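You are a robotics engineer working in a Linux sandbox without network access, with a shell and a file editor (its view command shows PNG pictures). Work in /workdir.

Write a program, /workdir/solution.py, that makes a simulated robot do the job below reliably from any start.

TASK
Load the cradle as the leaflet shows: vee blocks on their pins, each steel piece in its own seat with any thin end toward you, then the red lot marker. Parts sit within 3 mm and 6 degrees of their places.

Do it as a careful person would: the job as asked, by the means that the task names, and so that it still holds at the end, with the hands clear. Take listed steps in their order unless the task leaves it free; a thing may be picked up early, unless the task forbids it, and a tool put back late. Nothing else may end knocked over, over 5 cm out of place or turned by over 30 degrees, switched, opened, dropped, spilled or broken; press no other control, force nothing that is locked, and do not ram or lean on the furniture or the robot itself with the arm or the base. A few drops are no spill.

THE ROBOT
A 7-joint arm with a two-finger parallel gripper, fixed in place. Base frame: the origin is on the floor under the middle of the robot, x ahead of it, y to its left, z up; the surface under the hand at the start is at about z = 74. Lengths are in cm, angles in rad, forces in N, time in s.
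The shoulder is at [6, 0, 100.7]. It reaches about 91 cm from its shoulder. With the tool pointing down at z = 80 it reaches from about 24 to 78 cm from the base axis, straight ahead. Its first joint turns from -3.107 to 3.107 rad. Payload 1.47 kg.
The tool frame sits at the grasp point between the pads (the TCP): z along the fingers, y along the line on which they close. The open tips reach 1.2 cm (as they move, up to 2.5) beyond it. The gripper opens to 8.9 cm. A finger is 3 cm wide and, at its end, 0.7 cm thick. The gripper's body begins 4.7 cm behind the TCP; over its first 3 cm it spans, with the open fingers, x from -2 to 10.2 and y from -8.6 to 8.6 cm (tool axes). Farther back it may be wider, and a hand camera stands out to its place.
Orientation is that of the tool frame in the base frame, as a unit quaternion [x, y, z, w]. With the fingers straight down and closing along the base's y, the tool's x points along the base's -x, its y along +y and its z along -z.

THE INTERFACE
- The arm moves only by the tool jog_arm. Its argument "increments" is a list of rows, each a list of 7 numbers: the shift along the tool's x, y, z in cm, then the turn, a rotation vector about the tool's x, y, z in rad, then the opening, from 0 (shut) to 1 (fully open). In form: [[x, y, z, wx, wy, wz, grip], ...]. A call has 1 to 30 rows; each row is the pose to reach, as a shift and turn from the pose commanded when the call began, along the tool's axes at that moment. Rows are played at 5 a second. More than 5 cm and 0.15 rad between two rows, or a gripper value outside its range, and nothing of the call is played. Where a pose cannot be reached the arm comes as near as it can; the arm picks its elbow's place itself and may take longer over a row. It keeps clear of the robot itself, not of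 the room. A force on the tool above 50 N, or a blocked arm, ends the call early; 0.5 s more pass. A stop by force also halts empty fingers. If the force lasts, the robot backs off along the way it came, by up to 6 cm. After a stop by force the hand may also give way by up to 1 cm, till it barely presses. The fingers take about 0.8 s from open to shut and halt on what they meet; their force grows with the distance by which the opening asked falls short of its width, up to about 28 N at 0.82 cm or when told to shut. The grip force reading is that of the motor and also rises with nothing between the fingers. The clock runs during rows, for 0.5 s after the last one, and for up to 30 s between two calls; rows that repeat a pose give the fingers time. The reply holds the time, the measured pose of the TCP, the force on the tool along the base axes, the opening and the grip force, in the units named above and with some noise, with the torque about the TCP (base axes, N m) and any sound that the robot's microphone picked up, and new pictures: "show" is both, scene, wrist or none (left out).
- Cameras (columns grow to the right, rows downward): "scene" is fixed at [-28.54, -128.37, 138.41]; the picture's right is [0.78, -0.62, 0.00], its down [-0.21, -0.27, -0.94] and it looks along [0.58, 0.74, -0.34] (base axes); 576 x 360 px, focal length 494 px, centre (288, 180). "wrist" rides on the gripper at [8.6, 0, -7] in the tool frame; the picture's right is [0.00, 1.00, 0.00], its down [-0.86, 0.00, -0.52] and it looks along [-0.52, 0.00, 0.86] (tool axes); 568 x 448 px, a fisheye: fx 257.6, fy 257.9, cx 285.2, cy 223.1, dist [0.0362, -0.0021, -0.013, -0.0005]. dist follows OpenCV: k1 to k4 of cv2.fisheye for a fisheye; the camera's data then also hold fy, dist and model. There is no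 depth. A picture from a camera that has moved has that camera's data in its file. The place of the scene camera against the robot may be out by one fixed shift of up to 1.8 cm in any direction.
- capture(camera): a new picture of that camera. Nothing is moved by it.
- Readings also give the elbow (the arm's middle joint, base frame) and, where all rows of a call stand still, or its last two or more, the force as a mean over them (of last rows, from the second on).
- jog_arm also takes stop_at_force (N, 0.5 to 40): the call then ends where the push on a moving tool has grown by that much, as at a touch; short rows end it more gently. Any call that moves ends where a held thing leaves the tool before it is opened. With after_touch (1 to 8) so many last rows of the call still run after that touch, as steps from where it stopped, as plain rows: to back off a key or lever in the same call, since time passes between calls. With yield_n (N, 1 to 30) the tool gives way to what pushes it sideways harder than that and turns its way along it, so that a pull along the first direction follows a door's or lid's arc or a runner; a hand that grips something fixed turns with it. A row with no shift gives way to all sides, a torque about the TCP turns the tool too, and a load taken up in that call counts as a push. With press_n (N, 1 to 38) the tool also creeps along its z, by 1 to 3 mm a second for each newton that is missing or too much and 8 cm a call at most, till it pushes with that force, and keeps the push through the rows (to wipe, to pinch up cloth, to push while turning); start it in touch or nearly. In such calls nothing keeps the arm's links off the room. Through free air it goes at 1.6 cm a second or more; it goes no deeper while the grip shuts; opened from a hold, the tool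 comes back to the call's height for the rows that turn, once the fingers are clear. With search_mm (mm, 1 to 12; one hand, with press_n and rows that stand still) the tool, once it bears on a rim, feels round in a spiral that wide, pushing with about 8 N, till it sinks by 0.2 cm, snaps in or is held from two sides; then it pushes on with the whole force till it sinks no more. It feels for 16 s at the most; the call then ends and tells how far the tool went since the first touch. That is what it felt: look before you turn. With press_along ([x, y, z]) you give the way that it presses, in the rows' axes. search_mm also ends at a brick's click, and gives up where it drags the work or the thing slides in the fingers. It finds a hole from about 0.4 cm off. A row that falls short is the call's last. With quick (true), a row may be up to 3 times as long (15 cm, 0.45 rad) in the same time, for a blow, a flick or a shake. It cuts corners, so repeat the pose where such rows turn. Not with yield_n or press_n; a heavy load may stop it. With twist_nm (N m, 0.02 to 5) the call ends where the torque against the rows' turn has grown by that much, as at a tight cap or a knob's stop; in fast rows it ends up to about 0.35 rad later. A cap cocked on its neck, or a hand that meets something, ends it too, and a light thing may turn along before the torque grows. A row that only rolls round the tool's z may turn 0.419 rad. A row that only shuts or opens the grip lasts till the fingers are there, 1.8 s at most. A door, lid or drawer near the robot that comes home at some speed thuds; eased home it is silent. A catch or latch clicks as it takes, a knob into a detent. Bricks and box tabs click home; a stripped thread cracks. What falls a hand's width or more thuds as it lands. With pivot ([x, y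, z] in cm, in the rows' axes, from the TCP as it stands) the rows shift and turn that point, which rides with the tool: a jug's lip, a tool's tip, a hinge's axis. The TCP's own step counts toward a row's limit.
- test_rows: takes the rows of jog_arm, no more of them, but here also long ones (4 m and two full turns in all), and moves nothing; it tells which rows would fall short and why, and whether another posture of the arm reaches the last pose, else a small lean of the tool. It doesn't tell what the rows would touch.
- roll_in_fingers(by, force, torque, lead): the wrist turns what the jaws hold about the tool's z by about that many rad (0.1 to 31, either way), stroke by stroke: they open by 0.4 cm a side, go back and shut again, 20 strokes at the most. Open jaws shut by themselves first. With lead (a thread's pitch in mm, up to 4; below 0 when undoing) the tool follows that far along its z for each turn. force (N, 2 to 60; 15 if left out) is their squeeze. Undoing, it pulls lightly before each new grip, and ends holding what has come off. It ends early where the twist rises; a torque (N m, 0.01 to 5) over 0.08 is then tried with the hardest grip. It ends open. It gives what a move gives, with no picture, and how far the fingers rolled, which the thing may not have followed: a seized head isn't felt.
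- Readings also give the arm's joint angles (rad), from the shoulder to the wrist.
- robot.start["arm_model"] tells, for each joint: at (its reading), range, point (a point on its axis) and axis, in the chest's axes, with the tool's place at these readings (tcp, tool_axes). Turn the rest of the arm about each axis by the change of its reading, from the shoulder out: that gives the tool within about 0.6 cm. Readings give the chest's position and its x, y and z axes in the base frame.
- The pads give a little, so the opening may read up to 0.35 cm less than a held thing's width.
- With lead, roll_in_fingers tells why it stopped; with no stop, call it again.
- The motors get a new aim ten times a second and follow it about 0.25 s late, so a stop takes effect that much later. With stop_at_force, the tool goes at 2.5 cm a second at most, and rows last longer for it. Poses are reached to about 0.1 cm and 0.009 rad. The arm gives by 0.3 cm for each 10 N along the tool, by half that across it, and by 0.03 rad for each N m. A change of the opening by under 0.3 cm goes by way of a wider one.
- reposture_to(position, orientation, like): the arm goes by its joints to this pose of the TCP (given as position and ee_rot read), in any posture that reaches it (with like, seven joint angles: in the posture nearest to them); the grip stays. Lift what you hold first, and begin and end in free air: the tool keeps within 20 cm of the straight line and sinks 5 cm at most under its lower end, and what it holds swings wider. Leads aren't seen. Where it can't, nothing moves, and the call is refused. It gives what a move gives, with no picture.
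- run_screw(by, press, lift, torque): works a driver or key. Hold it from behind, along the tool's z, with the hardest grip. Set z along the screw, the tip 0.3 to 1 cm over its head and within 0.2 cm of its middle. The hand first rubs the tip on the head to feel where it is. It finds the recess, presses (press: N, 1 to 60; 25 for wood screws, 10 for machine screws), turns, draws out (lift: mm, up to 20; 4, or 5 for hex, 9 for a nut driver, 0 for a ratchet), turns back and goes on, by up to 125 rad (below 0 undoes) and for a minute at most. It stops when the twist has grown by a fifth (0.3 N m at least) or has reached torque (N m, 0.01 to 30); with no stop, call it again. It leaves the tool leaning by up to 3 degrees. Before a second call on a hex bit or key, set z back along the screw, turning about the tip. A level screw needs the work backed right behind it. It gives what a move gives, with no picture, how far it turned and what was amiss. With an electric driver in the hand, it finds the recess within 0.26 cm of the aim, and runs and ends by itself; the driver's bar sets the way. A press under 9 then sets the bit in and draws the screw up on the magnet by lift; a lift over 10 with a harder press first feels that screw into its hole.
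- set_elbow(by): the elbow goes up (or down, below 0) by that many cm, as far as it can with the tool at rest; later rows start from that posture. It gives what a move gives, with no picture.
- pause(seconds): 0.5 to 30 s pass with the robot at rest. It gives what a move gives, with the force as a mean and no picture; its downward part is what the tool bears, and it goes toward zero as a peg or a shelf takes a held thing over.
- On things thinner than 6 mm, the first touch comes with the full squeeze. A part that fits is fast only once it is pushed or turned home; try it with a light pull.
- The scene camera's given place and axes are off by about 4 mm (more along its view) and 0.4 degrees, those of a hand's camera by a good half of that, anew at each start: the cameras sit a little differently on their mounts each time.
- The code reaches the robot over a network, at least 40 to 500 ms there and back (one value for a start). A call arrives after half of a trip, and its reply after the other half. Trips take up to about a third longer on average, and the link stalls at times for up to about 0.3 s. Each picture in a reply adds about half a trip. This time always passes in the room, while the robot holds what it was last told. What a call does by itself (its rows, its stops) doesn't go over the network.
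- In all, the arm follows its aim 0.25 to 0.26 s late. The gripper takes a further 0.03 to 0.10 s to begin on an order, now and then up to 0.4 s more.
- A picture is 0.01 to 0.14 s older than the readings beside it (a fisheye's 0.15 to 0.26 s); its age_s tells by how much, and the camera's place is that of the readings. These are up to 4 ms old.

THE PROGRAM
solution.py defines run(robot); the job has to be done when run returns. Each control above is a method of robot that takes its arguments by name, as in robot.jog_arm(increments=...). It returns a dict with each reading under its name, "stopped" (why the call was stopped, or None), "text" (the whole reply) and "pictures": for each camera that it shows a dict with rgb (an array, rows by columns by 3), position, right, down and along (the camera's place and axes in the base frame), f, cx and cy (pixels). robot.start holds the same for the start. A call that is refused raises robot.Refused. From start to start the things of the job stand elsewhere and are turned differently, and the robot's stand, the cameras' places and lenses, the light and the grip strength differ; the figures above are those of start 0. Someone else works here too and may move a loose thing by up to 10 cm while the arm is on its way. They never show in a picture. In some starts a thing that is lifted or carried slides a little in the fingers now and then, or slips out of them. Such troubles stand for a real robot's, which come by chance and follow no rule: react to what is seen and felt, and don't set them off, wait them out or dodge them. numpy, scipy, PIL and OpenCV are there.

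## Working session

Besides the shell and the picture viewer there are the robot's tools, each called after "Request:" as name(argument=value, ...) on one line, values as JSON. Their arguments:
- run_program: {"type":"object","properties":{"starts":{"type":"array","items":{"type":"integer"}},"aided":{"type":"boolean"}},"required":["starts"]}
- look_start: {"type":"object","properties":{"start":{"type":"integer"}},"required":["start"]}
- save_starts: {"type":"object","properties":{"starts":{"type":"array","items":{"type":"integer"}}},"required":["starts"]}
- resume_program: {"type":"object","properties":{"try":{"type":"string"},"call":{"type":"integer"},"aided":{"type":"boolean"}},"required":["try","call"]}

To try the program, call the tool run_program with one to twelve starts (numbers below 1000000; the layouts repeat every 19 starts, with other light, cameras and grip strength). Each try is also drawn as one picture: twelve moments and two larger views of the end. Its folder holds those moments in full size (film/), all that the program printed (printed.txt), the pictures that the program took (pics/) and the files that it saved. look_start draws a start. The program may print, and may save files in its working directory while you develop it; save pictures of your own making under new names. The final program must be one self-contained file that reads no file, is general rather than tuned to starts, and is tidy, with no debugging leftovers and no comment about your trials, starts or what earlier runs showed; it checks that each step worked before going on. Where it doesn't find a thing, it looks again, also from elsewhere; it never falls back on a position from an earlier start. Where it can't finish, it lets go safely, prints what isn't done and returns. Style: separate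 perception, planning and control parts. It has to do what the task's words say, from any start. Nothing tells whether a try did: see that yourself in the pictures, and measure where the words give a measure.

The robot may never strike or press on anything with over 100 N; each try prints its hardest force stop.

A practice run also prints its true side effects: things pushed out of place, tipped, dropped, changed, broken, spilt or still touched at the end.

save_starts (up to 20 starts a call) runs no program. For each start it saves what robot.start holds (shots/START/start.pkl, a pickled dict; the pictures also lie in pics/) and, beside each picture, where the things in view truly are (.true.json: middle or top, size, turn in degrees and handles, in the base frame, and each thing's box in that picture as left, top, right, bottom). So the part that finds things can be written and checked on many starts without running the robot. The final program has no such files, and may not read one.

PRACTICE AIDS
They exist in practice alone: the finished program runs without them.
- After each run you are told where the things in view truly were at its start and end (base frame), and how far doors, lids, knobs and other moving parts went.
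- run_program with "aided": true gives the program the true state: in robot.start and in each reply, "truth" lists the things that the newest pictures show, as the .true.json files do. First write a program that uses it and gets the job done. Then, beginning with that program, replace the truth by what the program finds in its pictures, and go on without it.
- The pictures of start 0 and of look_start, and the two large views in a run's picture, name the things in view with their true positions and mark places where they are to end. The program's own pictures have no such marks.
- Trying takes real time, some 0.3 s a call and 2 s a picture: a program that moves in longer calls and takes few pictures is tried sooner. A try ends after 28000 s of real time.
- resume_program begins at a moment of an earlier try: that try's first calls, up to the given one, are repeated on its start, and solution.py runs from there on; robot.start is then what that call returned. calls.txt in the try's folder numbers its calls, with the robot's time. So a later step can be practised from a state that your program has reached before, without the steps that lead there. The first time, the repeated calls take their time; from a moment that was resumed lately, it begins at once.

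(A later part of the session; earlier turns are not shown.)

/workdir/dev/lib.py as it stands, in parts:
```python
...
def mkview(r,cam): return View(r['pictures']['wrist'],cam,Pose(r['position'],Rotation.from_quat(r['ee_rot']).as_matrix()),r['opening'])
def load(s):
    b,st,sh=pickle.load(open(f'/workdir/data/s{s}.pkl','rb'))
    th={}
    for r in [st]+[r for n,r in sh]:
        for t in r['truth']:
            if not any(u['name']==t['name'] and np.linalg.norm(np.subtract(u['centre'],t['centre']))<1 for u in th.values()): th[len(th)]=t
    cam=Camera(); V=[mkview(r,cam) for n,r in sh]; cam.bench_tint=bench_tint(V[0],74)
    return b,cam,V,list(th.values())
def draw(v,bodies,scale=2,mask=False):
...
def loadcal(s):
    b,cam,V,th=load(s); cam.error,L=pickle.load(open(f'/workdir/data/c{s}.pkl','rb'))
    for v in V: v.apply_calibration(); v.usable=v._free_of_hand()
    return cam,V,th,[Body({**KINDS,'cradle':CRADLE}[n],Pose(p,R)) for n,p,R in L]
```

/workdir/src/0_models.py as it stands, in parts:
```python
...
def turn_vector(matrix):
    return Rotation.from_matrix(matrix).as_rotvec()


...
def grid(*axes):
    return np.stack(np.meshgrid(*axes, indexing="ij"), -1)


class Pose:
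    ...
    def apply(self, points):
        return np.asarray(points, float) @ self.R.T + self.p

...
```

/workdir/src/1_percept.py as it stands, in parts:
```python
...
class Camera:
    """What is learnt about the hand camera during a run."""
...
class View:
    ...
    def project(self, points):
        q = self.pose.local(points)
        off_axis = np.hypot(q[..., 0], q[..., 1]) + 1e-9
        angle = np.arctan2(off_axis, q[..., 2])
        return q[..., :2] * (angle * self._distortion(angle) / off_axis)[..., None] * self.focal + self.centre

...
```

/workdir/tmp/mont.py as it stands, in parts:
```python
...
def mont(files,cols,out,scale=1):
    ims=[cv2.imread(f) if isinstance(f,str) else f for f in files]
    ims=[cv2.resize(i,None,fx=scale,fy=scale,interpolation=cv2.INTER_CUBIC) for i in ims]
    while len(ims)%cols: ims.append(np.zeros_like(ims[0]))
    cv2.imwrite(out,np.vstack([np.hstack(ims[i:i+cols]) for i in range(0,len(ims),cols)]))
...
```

View /workdir/tmp/m1.png

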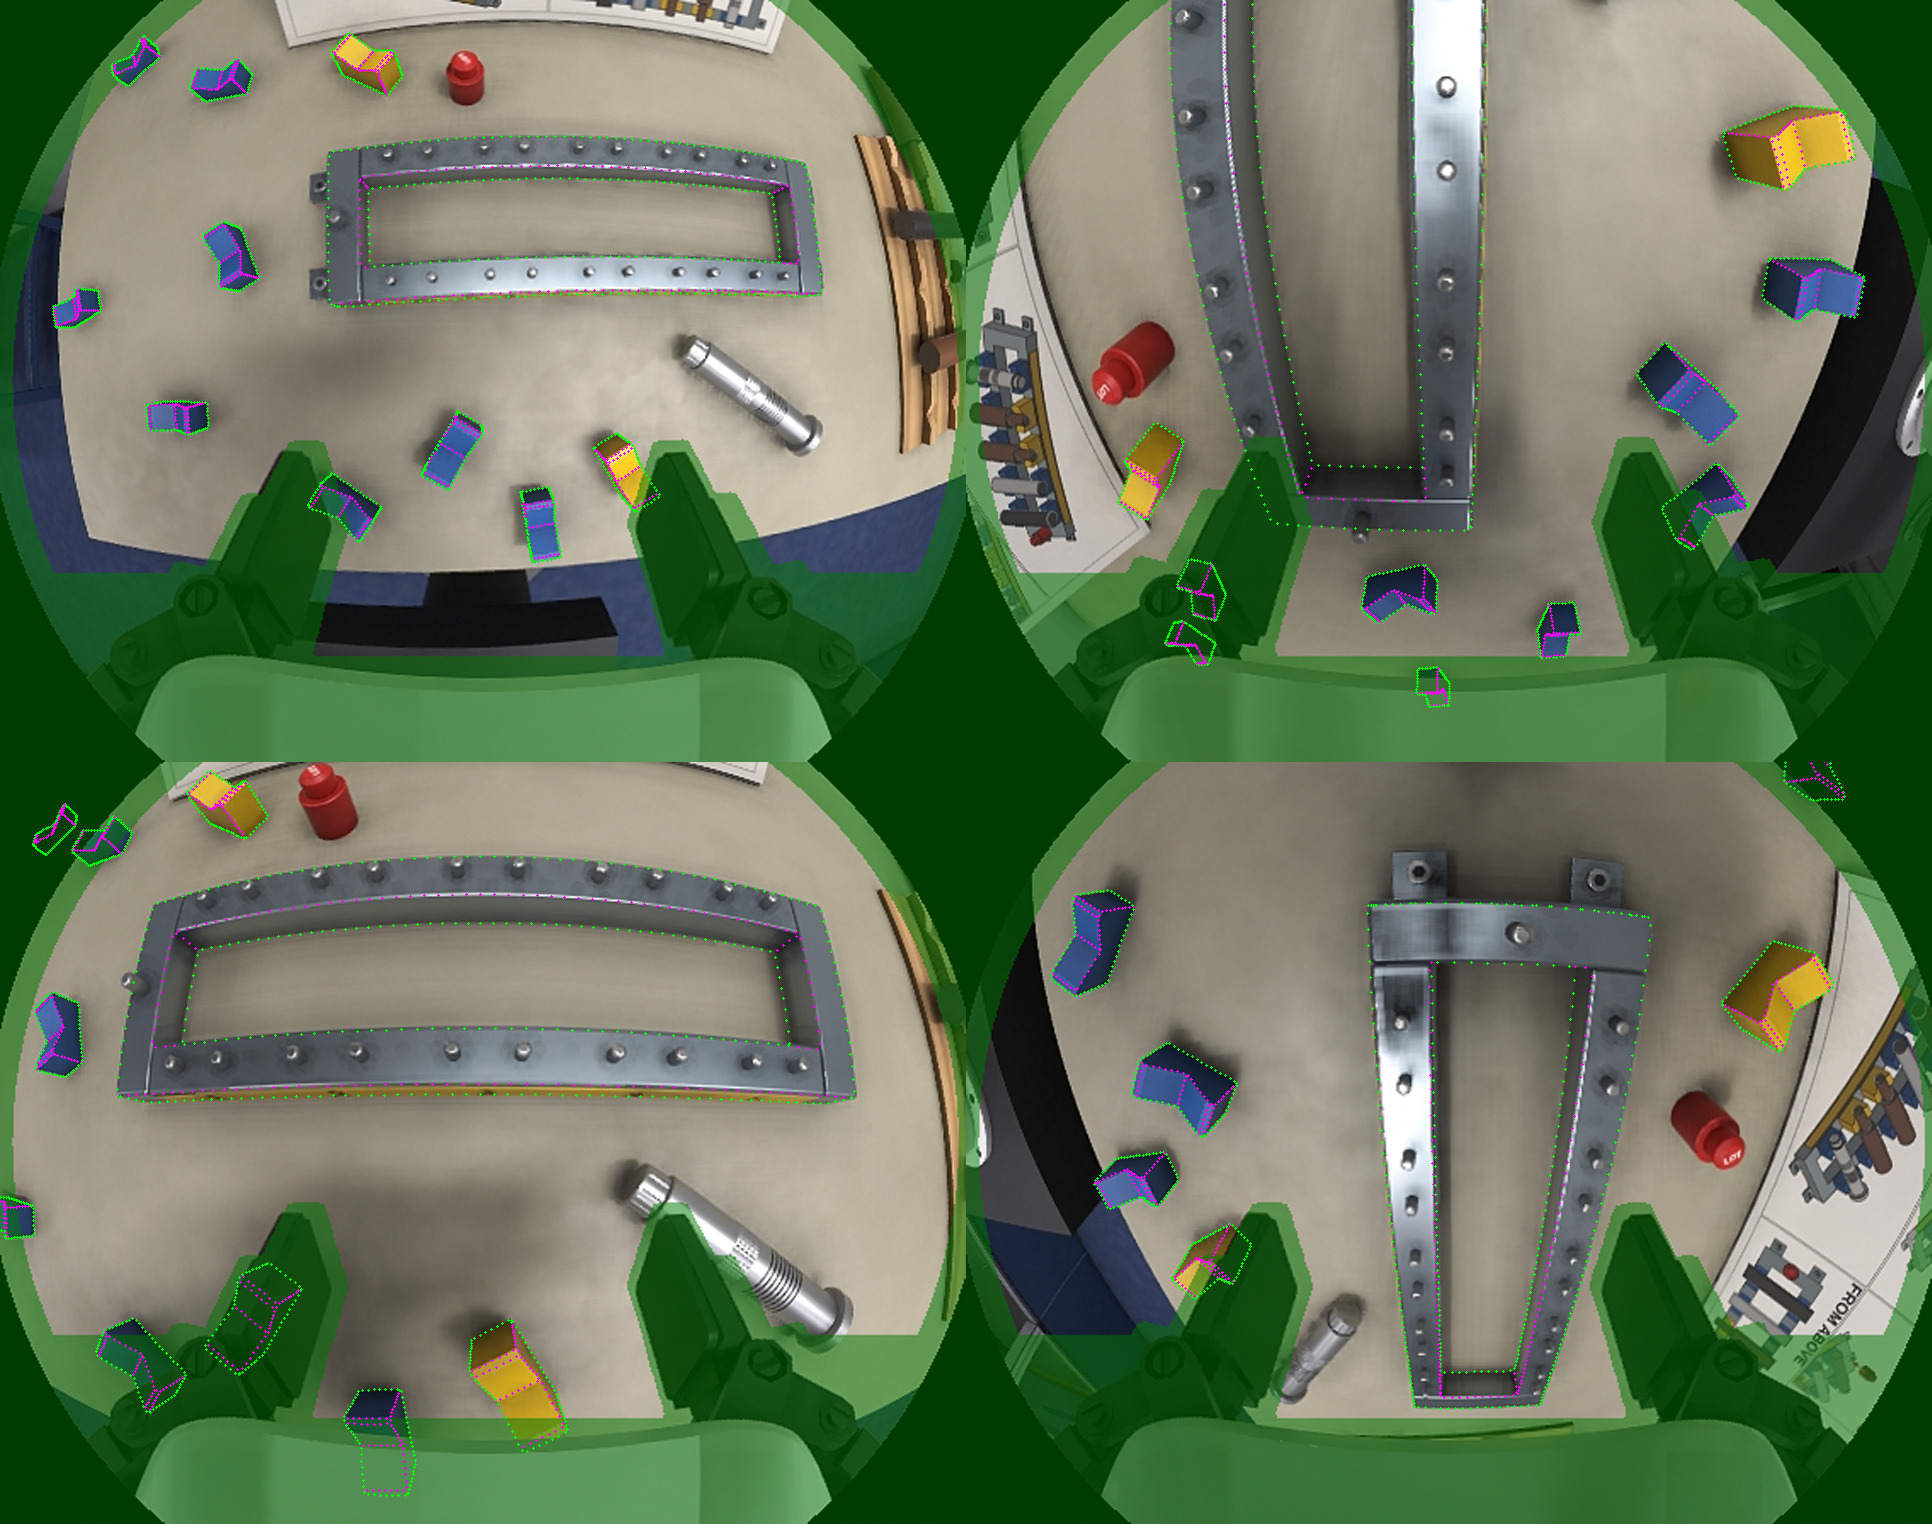

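View /workdir/start0/pics/000_scene.png

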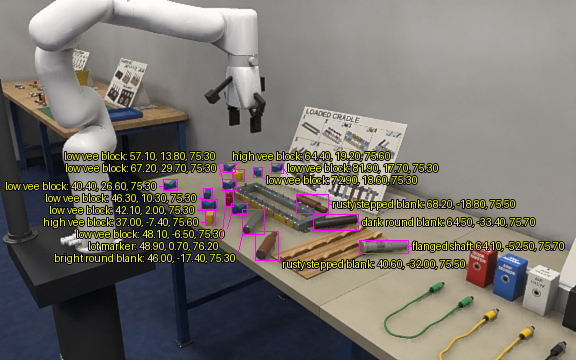

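```bash
cd /workdir && cat tmp/mont.py; cd dev && python -c "
from lib import *
b,cam,V,th=load(0)
for t in th: print(t)
import pickle
r=pickle.load(open('../runs/003_start0/snap02leaf.pkl','rb'))
im=r[1]['pictures']['wrist']['rgb'][:,:,::-1]
cv2.imwrite('../tmp/m2.png',cv2.resize(im,None,fx=3,fy=3,interpolation=cv2.INTER_CUBIC))
"; ls ../runs/003_start0
```

```text
import cv2, numpy as np, sys
def mont(files,cols,out,scale=1):
    ims=[cv2.imread(f) if isinstance(f,str) else f for f in files]
    ims=[cv2.resize(i,None,fx=scale,fy=scale,interpolation=cv2.INTER_CUBIC) for i in ims]
    while len(ims)%cols: ims.append(np.zeros_like(ims[0]))
    cv2.imwrite(out,np.vstack([np.hstack(ims[i:i+cols]) for i in range(0,len(ims),cols)]))
if __name__=='__main__':
    mont(sys.argv[4:],int(sys.argv[2]),sys.argv[1],float(sys.argv[3]))
{'name': 'low vee block', 'centre': [81.9, 17.7, 75.3], 'size': [4.4, 2.0, 2.6], 'yaw': 5.0, 'tilt': 0, 'foot_top_z': [74.0, 76.6]}
{'name': 'low vee block', 'centre': [40.4, 26.6, 75.3], 'size': [4.4, 2.0, 2.6], 'yaw': -179.0, 'tilt': 0, 'foot_top_z': [74.0, 76.6]}
{'name': 'low vee block', 'centre': [46.3, 10.3, 75.3], 'size': [4.4, 2.0, 2.6], 'yaw': -131.0, 'tilt': 0, 'foot_top_z': [74.0, 76.6]}
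{'name': 'low vee block', 'centre': [72.9, 18.6, 75.3], 'size': [4.4, 2.0, 2.6], 'yaw': 76.0, 'tilt': 0, 'foot_top_z': [74.0, 76.6]}
{'name': 'low vee block', 'centre': [42.1, 2.0, 75.3], 'size': [4.4, 2.0, 2.6], 'yaw': -54.0, 'tilt': 0, 'foot_top_z': [74.0, 76.6]}
{'name': 'low vee block', 'centre': [67.2, 29.7, 75.3], 'size': [4.4, 2.0, 2.6], 'yaw': 126.0, 'tilt': 0, 'foot_top_z': [74.0, 76.6]}
{'name': 'low vee block', 'centre': [48.1, -6.5, 75.3], 'size': [4.4, 2.0, 2.6], 'yaw': 161.0, 'tilt': 0, 'foot_top_z': [74.0, 76.6]}
{'name': 'high vee block', 'centre': [37.0, -7.4, 75.6], 'size': [4.4, 2.0, 3.3], 'yaw': -131.0, 'tilt': 0, 'foot_top_z': [74.0, 77.3]}
{'name': 'high vee block', 'centre': [64.4, 19.2, 75.6], 'size': [4.4, 2.0, 3.3], 'yaw': -83.0, 'tilt': 0, 'foot_top_z': [74.0, 77.3]}
{'name': 'low vee block', 'centre': [57.1, 13.8, 75.3], 'size': [4.4, 2.0, 2.6], 'yaw': -5.0, 'tilt': 0, 'foot_top_z': [74.0, 76.6]}
{'name': 'lot marker', 'centre': [48.9, 0.7, 76.2], 'size': [2.6, 2.6, 4.4], 'yaw': 173.0, 'tilt': 0, 'foot_top_z': [74.0, 78.4]}
{'name': 'dark round blank', 'centre': [64.5, -33.4, 75.7], 'size': [2.8, 13.0, 2.8], 'yaw': -116.0, 'tilt': 12, 'foot_top_z': [73.7, 77.6]}
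{'name': 'bright round blank', 'centre': [46.0, -17.4, 75.3], 'size': [2.6, 12.4, 2.6], 'yaw': 126.0, 'tilt': 0, 'foot_top_z': [74.0, 76.6]}
{'name': 'rusty stepped blank', 'centre': [68.2, -18.8, 75.5], 'size': [3.0, 13.0, 3.0], 'yaw': 1.0, 'tilt': 0, 'foot_top_z': [74.0, 77.0]}
{'name': 'rusty stepped blank', 'centre': [40.6, -32.0, 75.5], 'size': [3.0, 13.0, 3.0], 'yaw': 127.0, 'tilt': 15, 'foot_top_z': [73.7, 77.3]}
{'name': 'flanged shaft', 'centre': [64.1, -52.5, 75.7], 'size': [3.4, 13.3, 3.4], 'yaw': 67.0, 'tilt': 6, 'foot_top_z': [73.4, 78.0]}
calls.txt
film
film.png
pics
printed.txt
snap00leaf.pkl
snap01leaf.pkl
snap02leaf.pkl
snap03leaf.pkl
snap04leaf.pkl
snap05leaf.pkl
snap06leaf.pkl
snap07cr.pkl
snap08cr.pkl
snap09cr.pkl
snap10cr.pkl
snap11cr.pkl
snap12cr.pkl
snap13cr.pkl
snap14rack.pkl
snap15rack.pkl
solution.py
```

View /workdir/tmp/m2.png

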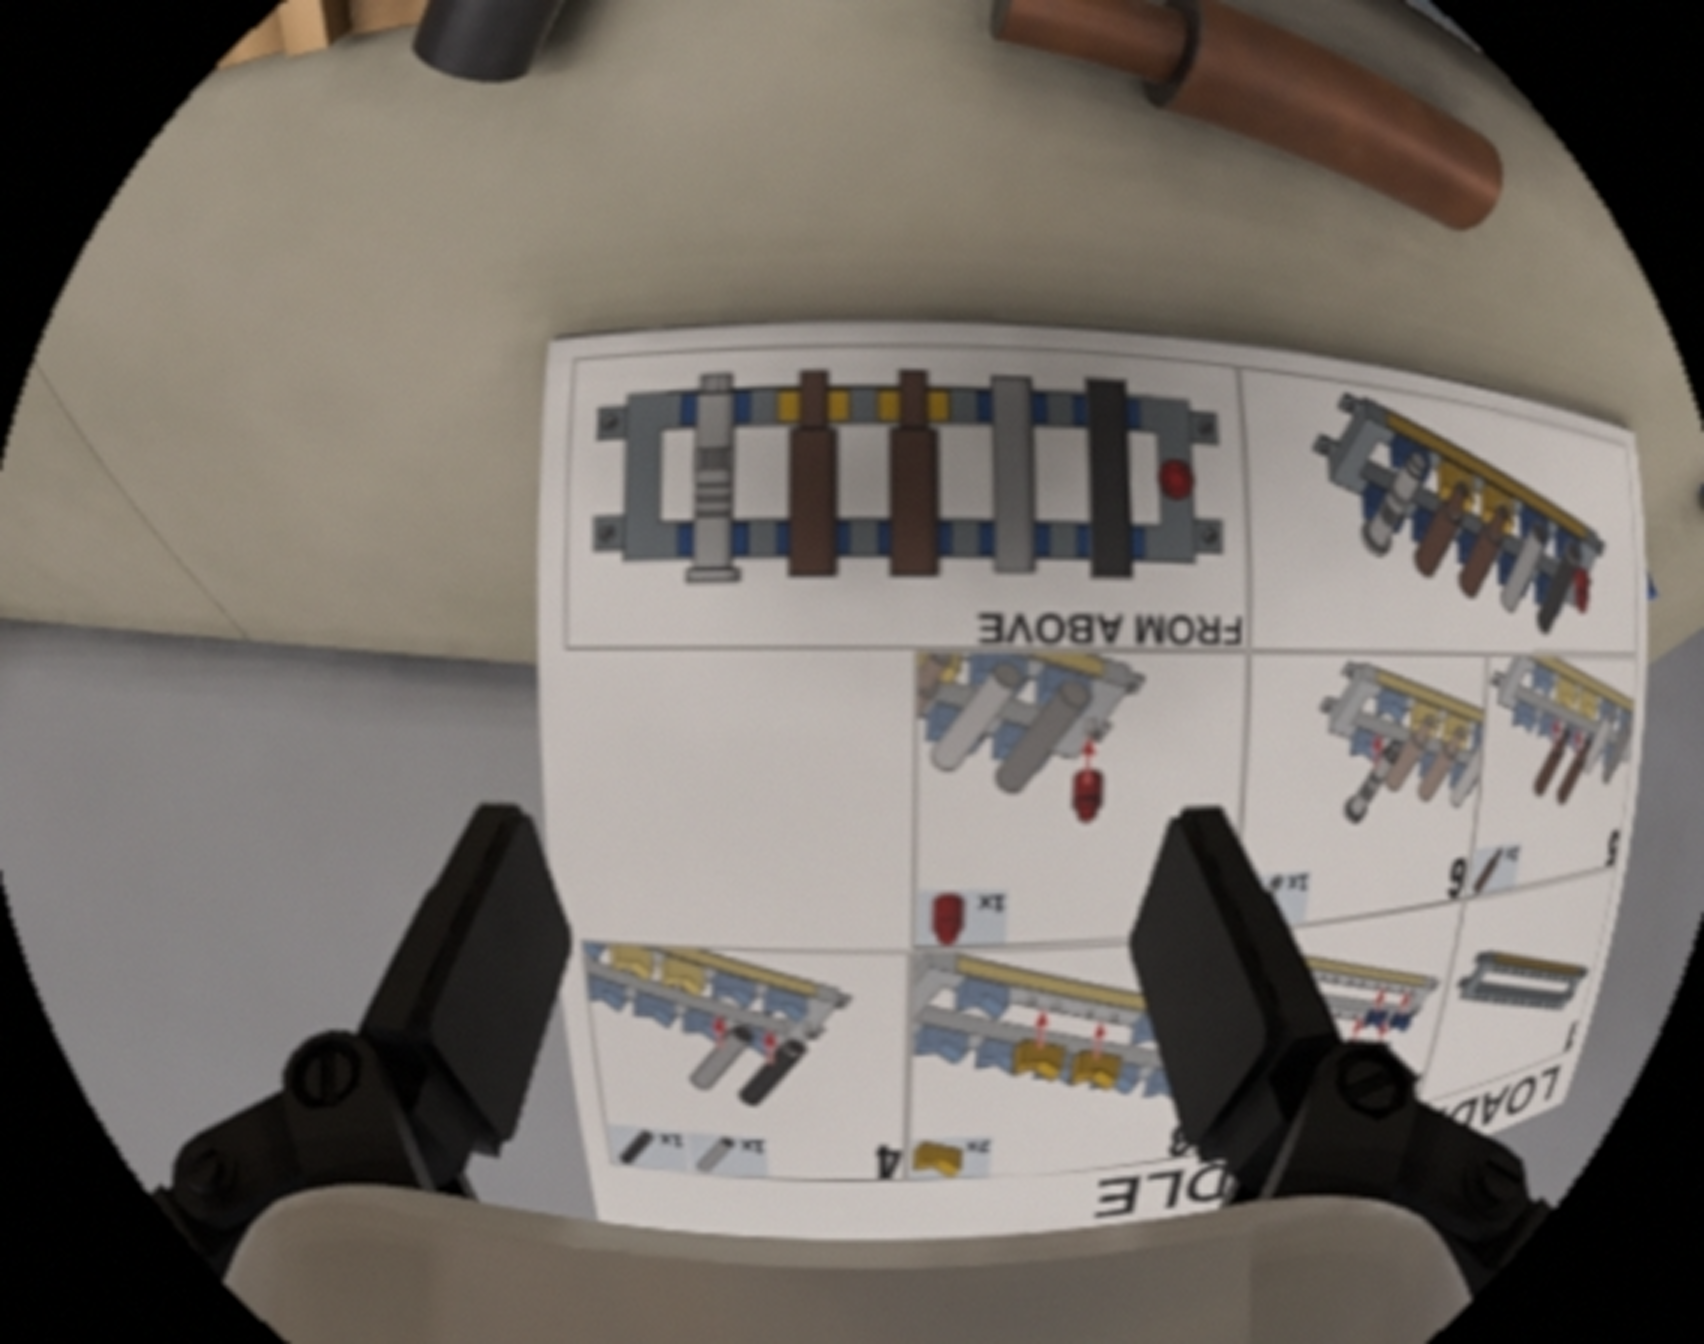

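```bash
cd /workdir/dev && cat > t6.py <<'E'
from lib import *
r=pickle.load(open('../runs/003_start0/snap02leaf.pkl','rb'))
rr=dict(r[0]); rr['pictures']=r[1]['pictures']
v=mkview(rr,Camera())
pic=v.picture
K=np.array([[pic['f'],0,pic['cx']],[0,pic['fy'],pic['cy']],[0,0,1]]); D=np.array(pic['dist'])
px=(np.array([[628,397],[1189,400],[1194,562],[623,559]],float)+.5)/3-.5
n=cv2.fisheye.undistortPoints(px[None],K,D)[0]
W=np.array([[-5.3,-18.1],[-5.3,18.1],[5.3,18.1],[5.3,-18.1]])
H,_=cv2.findHomography(W,n)
s=40
g=grid(np.arange(8*s,-8*s,-1)/s,np.arange(22*s,-22*s,-1)/s)
q=cv2.perspectiveTransform(g.reshape(1,-1,2),H)
uv=cv2.fisheye.distortPoints(q,K,D).reshape(g.shape).astype(np.float32)
im=cv2.remap(pic['rgb'][:,:,::-1].copy(),uv,None,cv2.INTER_LANCZOS4)
gr=im.astype(float).mean(-1); xs=np.arange(8*s,-8*s,-1)/s
for y in (17,15.3,12.4,9.3,6.2,3.1,0,-3.1,-6.2,-9.3,-12.4,-15.3,-17):
    j=int((22-y)*s); p=gr[:,j-16:j+16].mean(1); d=np.gradient(cv2.GaussianBlur(p[:,None],(0,0),2)[:,0])
    a=d[:4*s].argmin(); b=len(d)-4*s+d[-4*s:].argmax()
    print(y,xs[a],xs[b],'mid',round((xs[a]+xs[b])/2,3),'len',round(xs[a]-xs[b],2))
im=np.clip(im*1.3,0,255).astype(np.uint8)
for x in (-6.5,0,6.5): im[int((8-x)*s),::4]=(0,255,0)
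for y in (17,12.4,6.2,0,-6.2,-12.4): im[::4,int((22-y)*s)]=(0,255,0)
cv2.imwrite('../tmp/m2.png',im)
E
python t6.py
```

```text
17 5.425 -5.35 mid 0.038 len 10.77
15.3 5.425 -5.45 mid -0.013 len 10.88
12.4 6.425 -6.3 mid 0.062 len 12.72
9.3 5.425 -5.4 mid 0.012 len 10.82
6.2 6.325 -6.275 mid 0.025 len 12.6
3.1 5.4 -5.45 mid -0.025 len 10.85
0 6.55 -6.525 mid 0.012 len 13.08
-3.1 5.4 -5.5 mid -0.05 len 10.9
-6.2 6.575 -6.55 mid 0.013 len 13.12
-9.3 5.4 -5.55 mid -0.075 len 10.95
-12.4 6.9 -6.575 mid 0.163 len 13.48
-15.3 5.425 -5.6 mid -0.087 len 11.02
-17 5.425 -5.6 mid -0.087 len 11.02
```

View /workdir/tmp/m2.png

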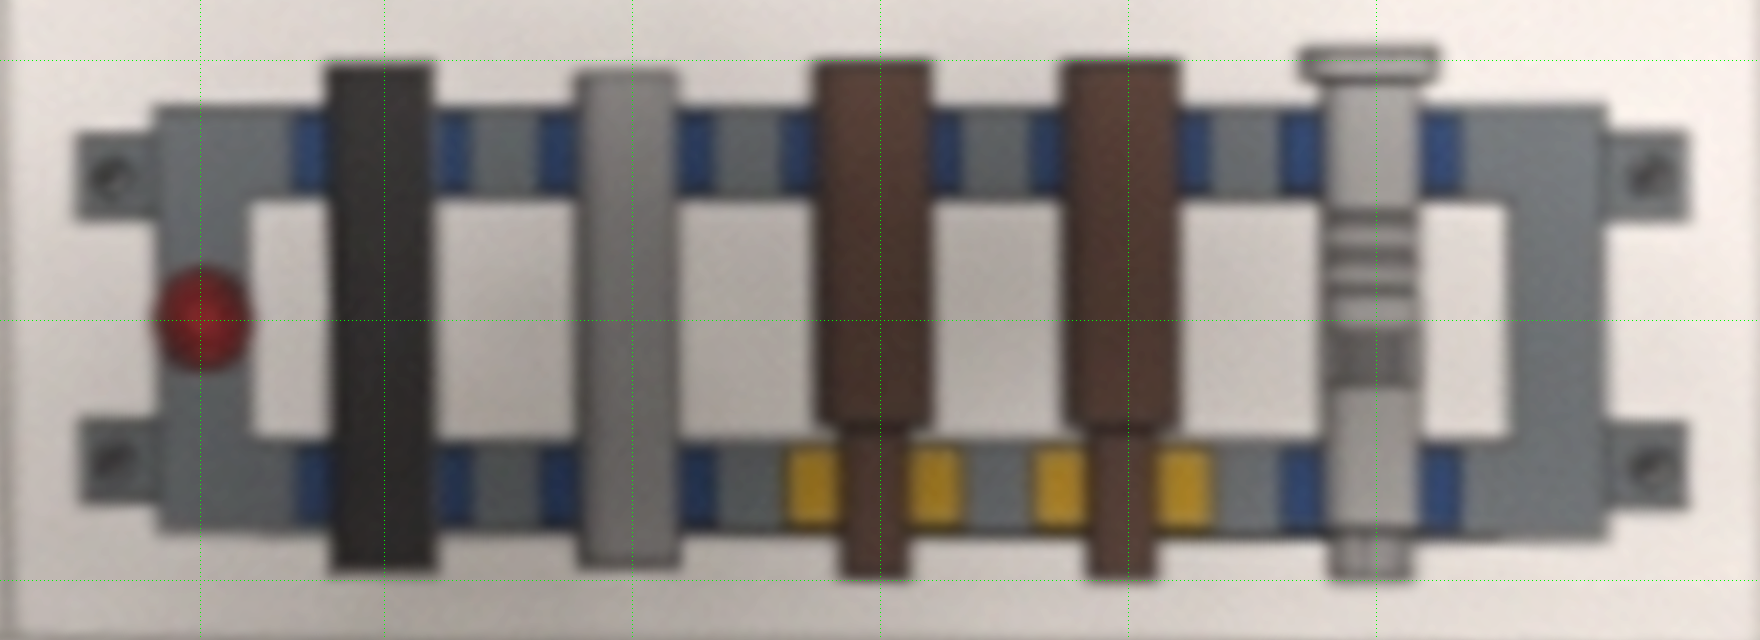

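```bash
cd /workdir && cut -c1-220 runs/005_start0/printed.txt | head -70; sed -n '/def run/,$p' runs/005_start0/solution.py | head -50
```

```text
go [ 50. -20.  95.] err [ 0.02 -0.18  0.03] [0.    0.002 0.002] F [-0.7, -0.7, -0.2] None t 1.8 [-0.611, 0.066, 0.185, 2.012, -0.014, 1.065, 2.721] 8.9
  wait [ 50. -20.  95.] err [-0.01 -0.2   0.08] [0. 0. 0.] F [-0.7, 0.4, 0.0] None t 3.0 [-0.611, 0.065, 0.183, 2.014, -0.014, 1.065, 2.721] 8.9
  wait [ 50. -20.  95.] err [-0.01 -0.2   0.08] [0. 0. 0.] F [-0.2, -0.6, -0.4] None t 4.2 [-0.611, 0.065, 0.183, 2.014, -0.014, 1.065, 2.721] 8.9
go [ 50. -20.  95.] err [-0.05  0.    0.03] [ 0.0014  0.0014 -0.0006] F [0.2, -0.3, -0.3] None t 7.7 [-0.621, 0.061, 0.199, 2.018, -0.014, 1.065, 1.155] 8.9
  wait [ 50. -20.  95.] err [-0.05 -0.01  0.03] [ 0.0014  0.0014 -0.0006] F [0.2, 0.6, 0.1] None t 8.9 [-0.621, 0.061, 0.199, 2.018, -0.014, 1.065, 1.155] 8.9
  wait [ 50. -20.  95.] err [-0.05 -0.01  0.03] [ 0.0014  0.0014 -0.0006] F [0.1, -0.3, -0.2] None t 10.1 [-0.621, 0.061, 0.199, 2.018, -0.014, 1.065, 1.155] 8.9
go [50.  0. 95.] err [-0.02  0.06  0.08] [-0.0014  0.0014 -0.002 ] F [-0.6, -0.6, -0.4] None t 11.9 [-0.396, -0.086, 0.389, 2.178, 0.035, 1.044, 1.546] 8.9
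  wait [50.  0. 95.] err [-0.01  0.08  0.1 ] [ 0.0014  0.0014 -0.0006] F [-0.3, 0.8, -0.5] None t 13.1 [-0.396, -0.086, 0.387, 2.178, 0.038, 1.045, 1.543] 8.9
  wait [50.  0. 95.] err [-0.01  0.08  0.1 ] [ 0.0014  0.0014 -0.0006] F [0.0, -0.4, -0.5] None t 14.3 [-0.396, -0.086, 0.387, 2.178, 0.038, 1.045, 1.543] 8.9
go [50.  0. 85.] err [0.02 0.35 0.22] [ 0.0014  0.0014 -0.0006] F [0.0, 0.0, 1.1] None t 15.7 [-0.377, 0.079, 0.387, 2.314, -0.04, 0.757, 1.609] 8.9
  wait [50.  0. 85.] err [-0.07  0.35  0.17] [ 0.0014  0.0014 -0.0006] F [-1.4, -0.5, -0.7] None t 16.9 [-0.379, 0.077, 0.387, 2.318, -0.04, 0.754, 1.609] 8.9
go [50.1  0.  85. ] err [0.01 0.2  0.17] [ 0.0014  0.0014 -0.0006] F [0.5, -1.2, -0.5] None t 17.8 [-0.379, 0.082, 0.386, 2.311, -0.044, 0.756, 1.609] 8.9
  wait [50.1  0.  85. ] err [0.01 0.22 0.18] [ 0.0014  0.0014 -0.0006] F [0.5, -0.6, 0.1] None t 19.0 [-0.379, 0.082, 0.386, 2.313, -0.044, 0.756, 1.609] 8.9
go [50.2  0.  85. ] err [0.   0.15 0.02] [ 0.0014  0.0014 -0.0006] F [1.2, -0.3, -0.4] None t 20.0 [-0.379, 0.087, 0.384, 2.309, -0.045, 0.754, 1.609] 8.9
  wait [50.2  0.  85. ] err [0.   0.15 0.05] [ 0.0014  0.0014 -0.0006] F [-0.1, 0.0, 0.0] None t 21.2 [-0.379, 0.086, 0.384, 2.309, -0.045, 0.754, 1.609] 8.9
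go [50.2  0.1 85. ] err [0.   0.05 0.04] [ 0.0014  0.0014 -0.0006] F [0.4, -0.2, -1.2] None t 22.2 [-0.379, 0.086, 0.384, 2.309, -0.045, 0.754, 1.609] 8.9
  wait [50.2  0.1 85. ] err [0.   0.05 0.04] [ 0.0014  0.0014 -0.0006] F [-1.3, -0.3, 0.6] None t 23.4 [-0.379, 0.086, 0.384, 2.309, -0.045, 0.754, 1.609] 8.9
go [50.2   0.15 85.  ] err [0.15 0.02 0.06] [ 0.0028 -0.     -0.0006] F [0.8, 0.5, -0.4] None t 24.4 [-0.379, 0.091, 0.384, 2.304, -0.047, 0.754, 1.611] 8.9
  wait [50.2   0.15 85.  ] err [0.05 0.01 0.09] [ 0.0014  0.0014 -0.0006] F [0.2, -0.2, -0.1] None t 25.6 [-0.379, 0.087, 0.384, 2.307, -0.047, 0.754, 1.609] 8.9
go [50.2  0.1 85. ] err [0.05 0.05 0.09] [ 0.0014  0.0014 -0.0006] F [-1.0, -0.7, 1.3] None t 26.5 [-0.379, 0.089, 0.384, 2.307, -0.047, 0.754, 1.609] 8.9
  wait [50.2  0.1 85. ] err [0.05 0.06 0.09] [ 0.0014  0.0014 -0.0006] F [0.0, -0.8, 1.0] None t 27.8 [-0.379, 0.089, 0.384, 2.307, -0.047, 0.754, 1.609] 8.9
go [50.1  0.1 85. ] err [ 0.02  0.02 -0.02] [ 0.0014  0.0014 -0.0006] F [-0.4, 1.2, 0.1] None t 28.7 [-0.379, 0.086, 0.384, 2.314, -0.045, 0.75, 1.609] 8.9
  wait [50.1  0.1 85. ] err [ 0.02  0.03 -0.02] [ 0.0014  0.0014 -0.0006] F [0.3, 0.5, 0.5] None t 30.0 [-0.379, 0.086, 0.384, 2.313, -0.045, 0.75, 1.609] 8.9
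go [ 55. -10.  95.] err [ 0.07 -0.16 -0.08] [-0.0021 -0.004   0.0016] F [0.3, -0.2, 0.5] None t 33.5 [-0.642, 0.129, 0.459, 1.953, -0.066, 1.068, -0.115] 8.9
  wait [ 55. -10.  95.] err [ 0.07 -0.15 -0.09] [-0.0001 -0.004  -0.0004] F [0.1, -0.3, 0.4] None t 34.8 [-0.642, 0.129, 0.459, 1.953, -0.066, 1.068, -0.113] 8.9
go [40. 15. 95.] err [ 0.13 -0.01  0.01] [ 0.      0.     -0.0004] F [-0.9, 0.3, -0.2] None t 37.9 [-0.319, -0.398, 0.674, 2.396, 0.278, 1.077, 0.222] 8.9
  wait [40. 15. 95.] err [ 0.14 -0.02  0.01] [ 0.002  -0.     -0.0004] F [-0.4, 0.0, 0.0] None t 39.1 [-0.321, -0.398, 0.674, 2.396, 0.278, 1.077, 0.222] 8.9
go [39. 17. 80.] err [ 0.01  0.01 -0.09] [ 0.002  -0.     -0.0004] F [0.5, -0.4, 0.5] None t 41.4 [-0.426, 0.002, 0.901, 2.601, -0.002, 0.539, 0.518] 8.9
  wait [39. 17. 80.] err [ 0.01  0.   -0.09] [ 0.002  -0.     -0.0004] F [0.2, 0.1, 0.4] None t 42.6 [-0.426, 0.002, 0.901, 2.601, -0.002, 0.538, 0.517] 8.9
go [39. 17. 73.] err [0.   0.07 2.24] [ 0.      0.     -0.0004] F [0.0, 0.0, 1.6] stopped in row 18: the force on the tool changed by as much as was asked; the commanded pose now lies on the row's line, as far along as t
time: 48.5
position: [39.0, 17.07, 75.24]
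ee_rot: [1.0, -0.021, 0.0, 0.0]
contact_force: [0.0, 0.0, 1.6]
wrist_torque: [-0.02, 0.0, 0.03]
opening: 8.9
grip_force: 0.7
joint angles: [-0.326, 0.218, 0.744, 2.597, -0.379, 0.408, 0.794]
elbow: [16.65, 0.2, 128.54]
joints allow a turn about the tool's z of: [2.443, -4.363]
chest position: [-0.01, 0.0, 100.72]
chest axes: [[1.0, 0.0, 0.0], [0.0, 1.0, 0.0], [0.0, 0.0, 1.0]]
stopped in row 18: the force on the tool changed by as much as was asked; the commanded pose now lies on the row's line, as far along as the tool got
  wait [39. 17. 73.] err [-0.01  0.06  2.24] [ 0.      0.     -0.0004] F [1.2, 0.2, -0.1] None t 49.8 [-0.328, 0.218, 0.744, 2.597, -0.377, 0.408, 0.794] 8.9
zero [39. 17. 73.] err [-0.01  0.06  2.24] [ 0.      0.     -0.0004] F [0.7, -0.2, 0.5] None t 50.7 [-0.328, 0.218, 0.744, 2.597, -0.377, 0.408, 0.794] 8.9
go [39. 17. 79.] err [-0.06 -0.11 -0.04] [ 0.002  -0.002  -0.0004] F [-0.3, -0.5, 0.3] None t 51.7 [-0.435, 0.044, 0.899, 2.609, -0.068, 0.504, 0.565] 8.9
  wait [39. 17. 79.] err [-0.04 -0.1  -0.05] [ 0.002  -0.     -0.0004] F [-0.6, -0.2, -0.2] None t 52.9 [-0.435, 0.045, 0.899, 2.608, -0.072, 0.506, 0.567] 8.9
go [39. 17. 73.] err [-0.07 -0.1   2.95] [ 0.      0.     -0.0004] F [-0.3, 0.2, 1.0] stopped in row 12: the force on the tool changed by as much as was asked; the commanded pose now lies on the row's line, as far along 
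time: 57.8
position: [38.93, 16.9, 75.95]
ee_rot: [1.0, -0.021, 0.0, 0.0]
contact_force: [-0.3, 0.2, 1.0]
wrist_torque: [-0.02, -0.02, -0.01]
opening: 6.68
grip_force: 0.6
joint angles: [-0.365, 0.187, 0.787, 2.604, -0.323, 0.424, 0.75]
elbow: [15.82, 0.16, 129.02]
joints allow a turn about the tool's z of: [2.443, -4.363]
chest position: [-0.01, 0.0, 100.72]
chest axes: [[1.0, 0.0, 0.0], [0.0, 1.0, 0.0], [0.0, 0.0, 1.0]]
stopped in row 12: the force on the tool changed by as much as was asked; the commanded pose now lies on the row's line, as far along as the tool got
  wait [39. 17. 73.] err [-0.07 -0.1   2.95] [ 0.      0.     -0.0004] F [-0.2, -0.7, 0.9] None t 59.1 [-0.365, 0.185, 0.787, 2.604, -0.323, 0.424, 0.75] 6.68
zero [39. 17. 73.] err [-0.07 -0.1   2.95] [ 0.      0.     -0.0004] F [-0.2, 0.5, 1.1] None t 60.0 [-0.365, 0.185, 0.787, 2.604, -0.323, 0.424, 0.75] 6.68
go [39. 17. 79.] err [-0.1   0.09 -0.01] [ 0.002  -0.002  -0.0004] F [0.0, -0.2, -0.2] None t 60.9 [-0.435, 0.044, 0.906, 2.608, -0.07, 0.506, 0.572] 6.68
  wait [39. 17. 79.] err [-0.07  0.1  -0.03] [ 0.002  -0.     -0.0004] F [0.1, 0.3, 0.3] None t 62.1 [-0.435, 0.045, 0.904, 2.606, -0.073, 0.506, 0.574] 6.68
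go [39. 17. 73.] err [0.04 0.06 3.36] [ 0.002  -0.     -0.0004] F [-0.3, 0.0, 0.6] stopped in row 11: the force on the tool changed by as much as was asked; the commanded pose now lies on the row's line, as far along as 
time: 66.9
position: [39.04, 17.06, 76.36]
ee_rot: [1.0, -0.021, 0.0, -0.001]
contact_force: [-0.3, 0.0, 0.6]
def run(robot):
    a=Arm2(robot); t=time.time()
    a.go2([50,-20,95]); a.wait(); a.wait()
    a.go2([50,-20,95],Rz(1.57)@DOWN); a.wait(); a.wait()
    a.go2([50,0,95]); a.wait(); a.wait()
    a.go2([50,0,85]); a.wait()
    a.go2([50.1,0,85]); a.wait()
    a.go2([50.2,0,85]); a.wait()
    a.go2([50.2,0.1,85]); a.wait()
    a.go2([50.2,0.15,85]); a.wait()
    a.go2([50.2,0.1,85]); a.wait()
    a.go2([50.1,0.1,85]); a.wait()
    a.go2([55,-10,95],Rz(3.1)@DOWN,hold=2); a.wait(); a.snap()
    a.go2([40,15,95],hold=2); a.wait(); a.snap()
    a.go2([39,17,80],hold=2); a.wait()
    for g in (1,.75,.5,.25,0):
        a.setgrip(g,2); a.snap()
        a.go2([39,17,73],stop_at_force=4,step=0.3); print(a.rep['text'])
        a.wait()
        a.upd(robot.jog_arm(increments=[[0,0,0,0,0,0,g]])); a.rp('zero')
        a.cp=a.p.copy()
        a.go2([39,17,79]); a.wait()
    print(time.time()-t)
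```

```bash
cd /workdir/dev && cat > t7.py <<'E'
from lib import *
for s in range(19):
    cam,V,th,B=loadcal(s)
    T=[t for t in th if 'vee' in t['name']]
    d=np.array([x.pose.p[:2]-t['centre'][:2] for x,t in zip(B[1:],T)])
    c=B[0].pose.p
    print(s,c-np.round(c),d.mean(0),(c-np.round(c))[:2]-d.mean(0),turn_vector(B[0].pose.R)[2].round(4),cam.error[9].round(2))
cam,V,th,B=loadcal(0)
ims=[]
for s in (0,3,18):
    cam,V,th,B=loadcal(s)
    for i,pt in ((8,(-4.2,-4,2.4)),(13,(0,17,2.4)),(11,(-4.2,0,2.4)),(12,(4.2,2,2.4))):
        v=V[i]; uv=v.project(B[0].pose.apply(pt)); im=draw(v,[B[0]],5)
        ims.append(cv2.getRectSubPix(im,(480,480),tuple(map(float,uv*5))))
mont(ims,4,'../tmp/m1.png')
E
python t7.py
```

```text
0 [0.14  0.058 0.072] [0.051 0.022] [0.089 0.036] 0.001 -0.15
1 [0.003 0.103 0.134] [-0.049  0.065] [0.052 0.038] 0.0007 -0.22
2 [0.065 0.142 0.137] [-0.042  0.113] [0.107 0.028] 0.001 -0.16
3 [0.14  0.142 0.194] [0.056 0.149] [ 0.084 -0.007] 0.0008 -0.12
4 [0.146 0.063 0.128] [0.034 0.018] [0.112 0.046] 0.0021 -0.16
5 [0.088 0.092 0.137] [0.045 0.059] [0.043 0.033] 0.0014 -0.11
6 [0.033 0.001 0.105] [-0.022 -0.009] [0.055 0.01 ] 0.0007 -0.17
7 [-0.004  0.059  0.112] [-0.064  0.097] [ 0.061 -0.038] 0.0003 -0.17
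8 [-0.01   0.053  0.109] [-0.075  0.015] [0.065 0.038] 0.0009 -0.11
9 [ 0.02  -0.038  0.079] [-0.063 -0.094] [0.083 0.057] -0.0003 -0.17
10 [ 0.133 -0.004  0.042] [0.049 0.02 ] [ 0.084 -0.024] 0.0011 -0.07
11 [ 0.039 -0.092  0.039] [ 0.029 -0.082] [ 0.01  -0.011] 0.0 -0.12
12 [ 0.051 -0.017  0.125] [-0.016 -0.032] [0.067 0.015] 0.0008 -0.09
13 [ 0.128 -0.057  0.046] [ 0.049 -0.054] [ 0.079 -0.002] 0.0015 -0.14
14 [0.063 0.042 0.202] [-0.016 -0.002] [0.08  0.044] 0.0009 -0.08
15 [ 0.121 -0.009  0.005] [ 0.088 -0.014] [0.034 0.005] 0.0005 -0.16
16 [0.096 0.133 0.18 ] [0.028 0.144] [ 0.068 -0.011] 0.0008 -0.12
17 [0.066 0.305 0.164] [-0.031 -0.048] [0.097 0.353] 0.7857 -0.07
18 [0.047 0.093 0.167] [-0.032  0.08 ] [0.079 0.013] 0.0013 -0.05
```

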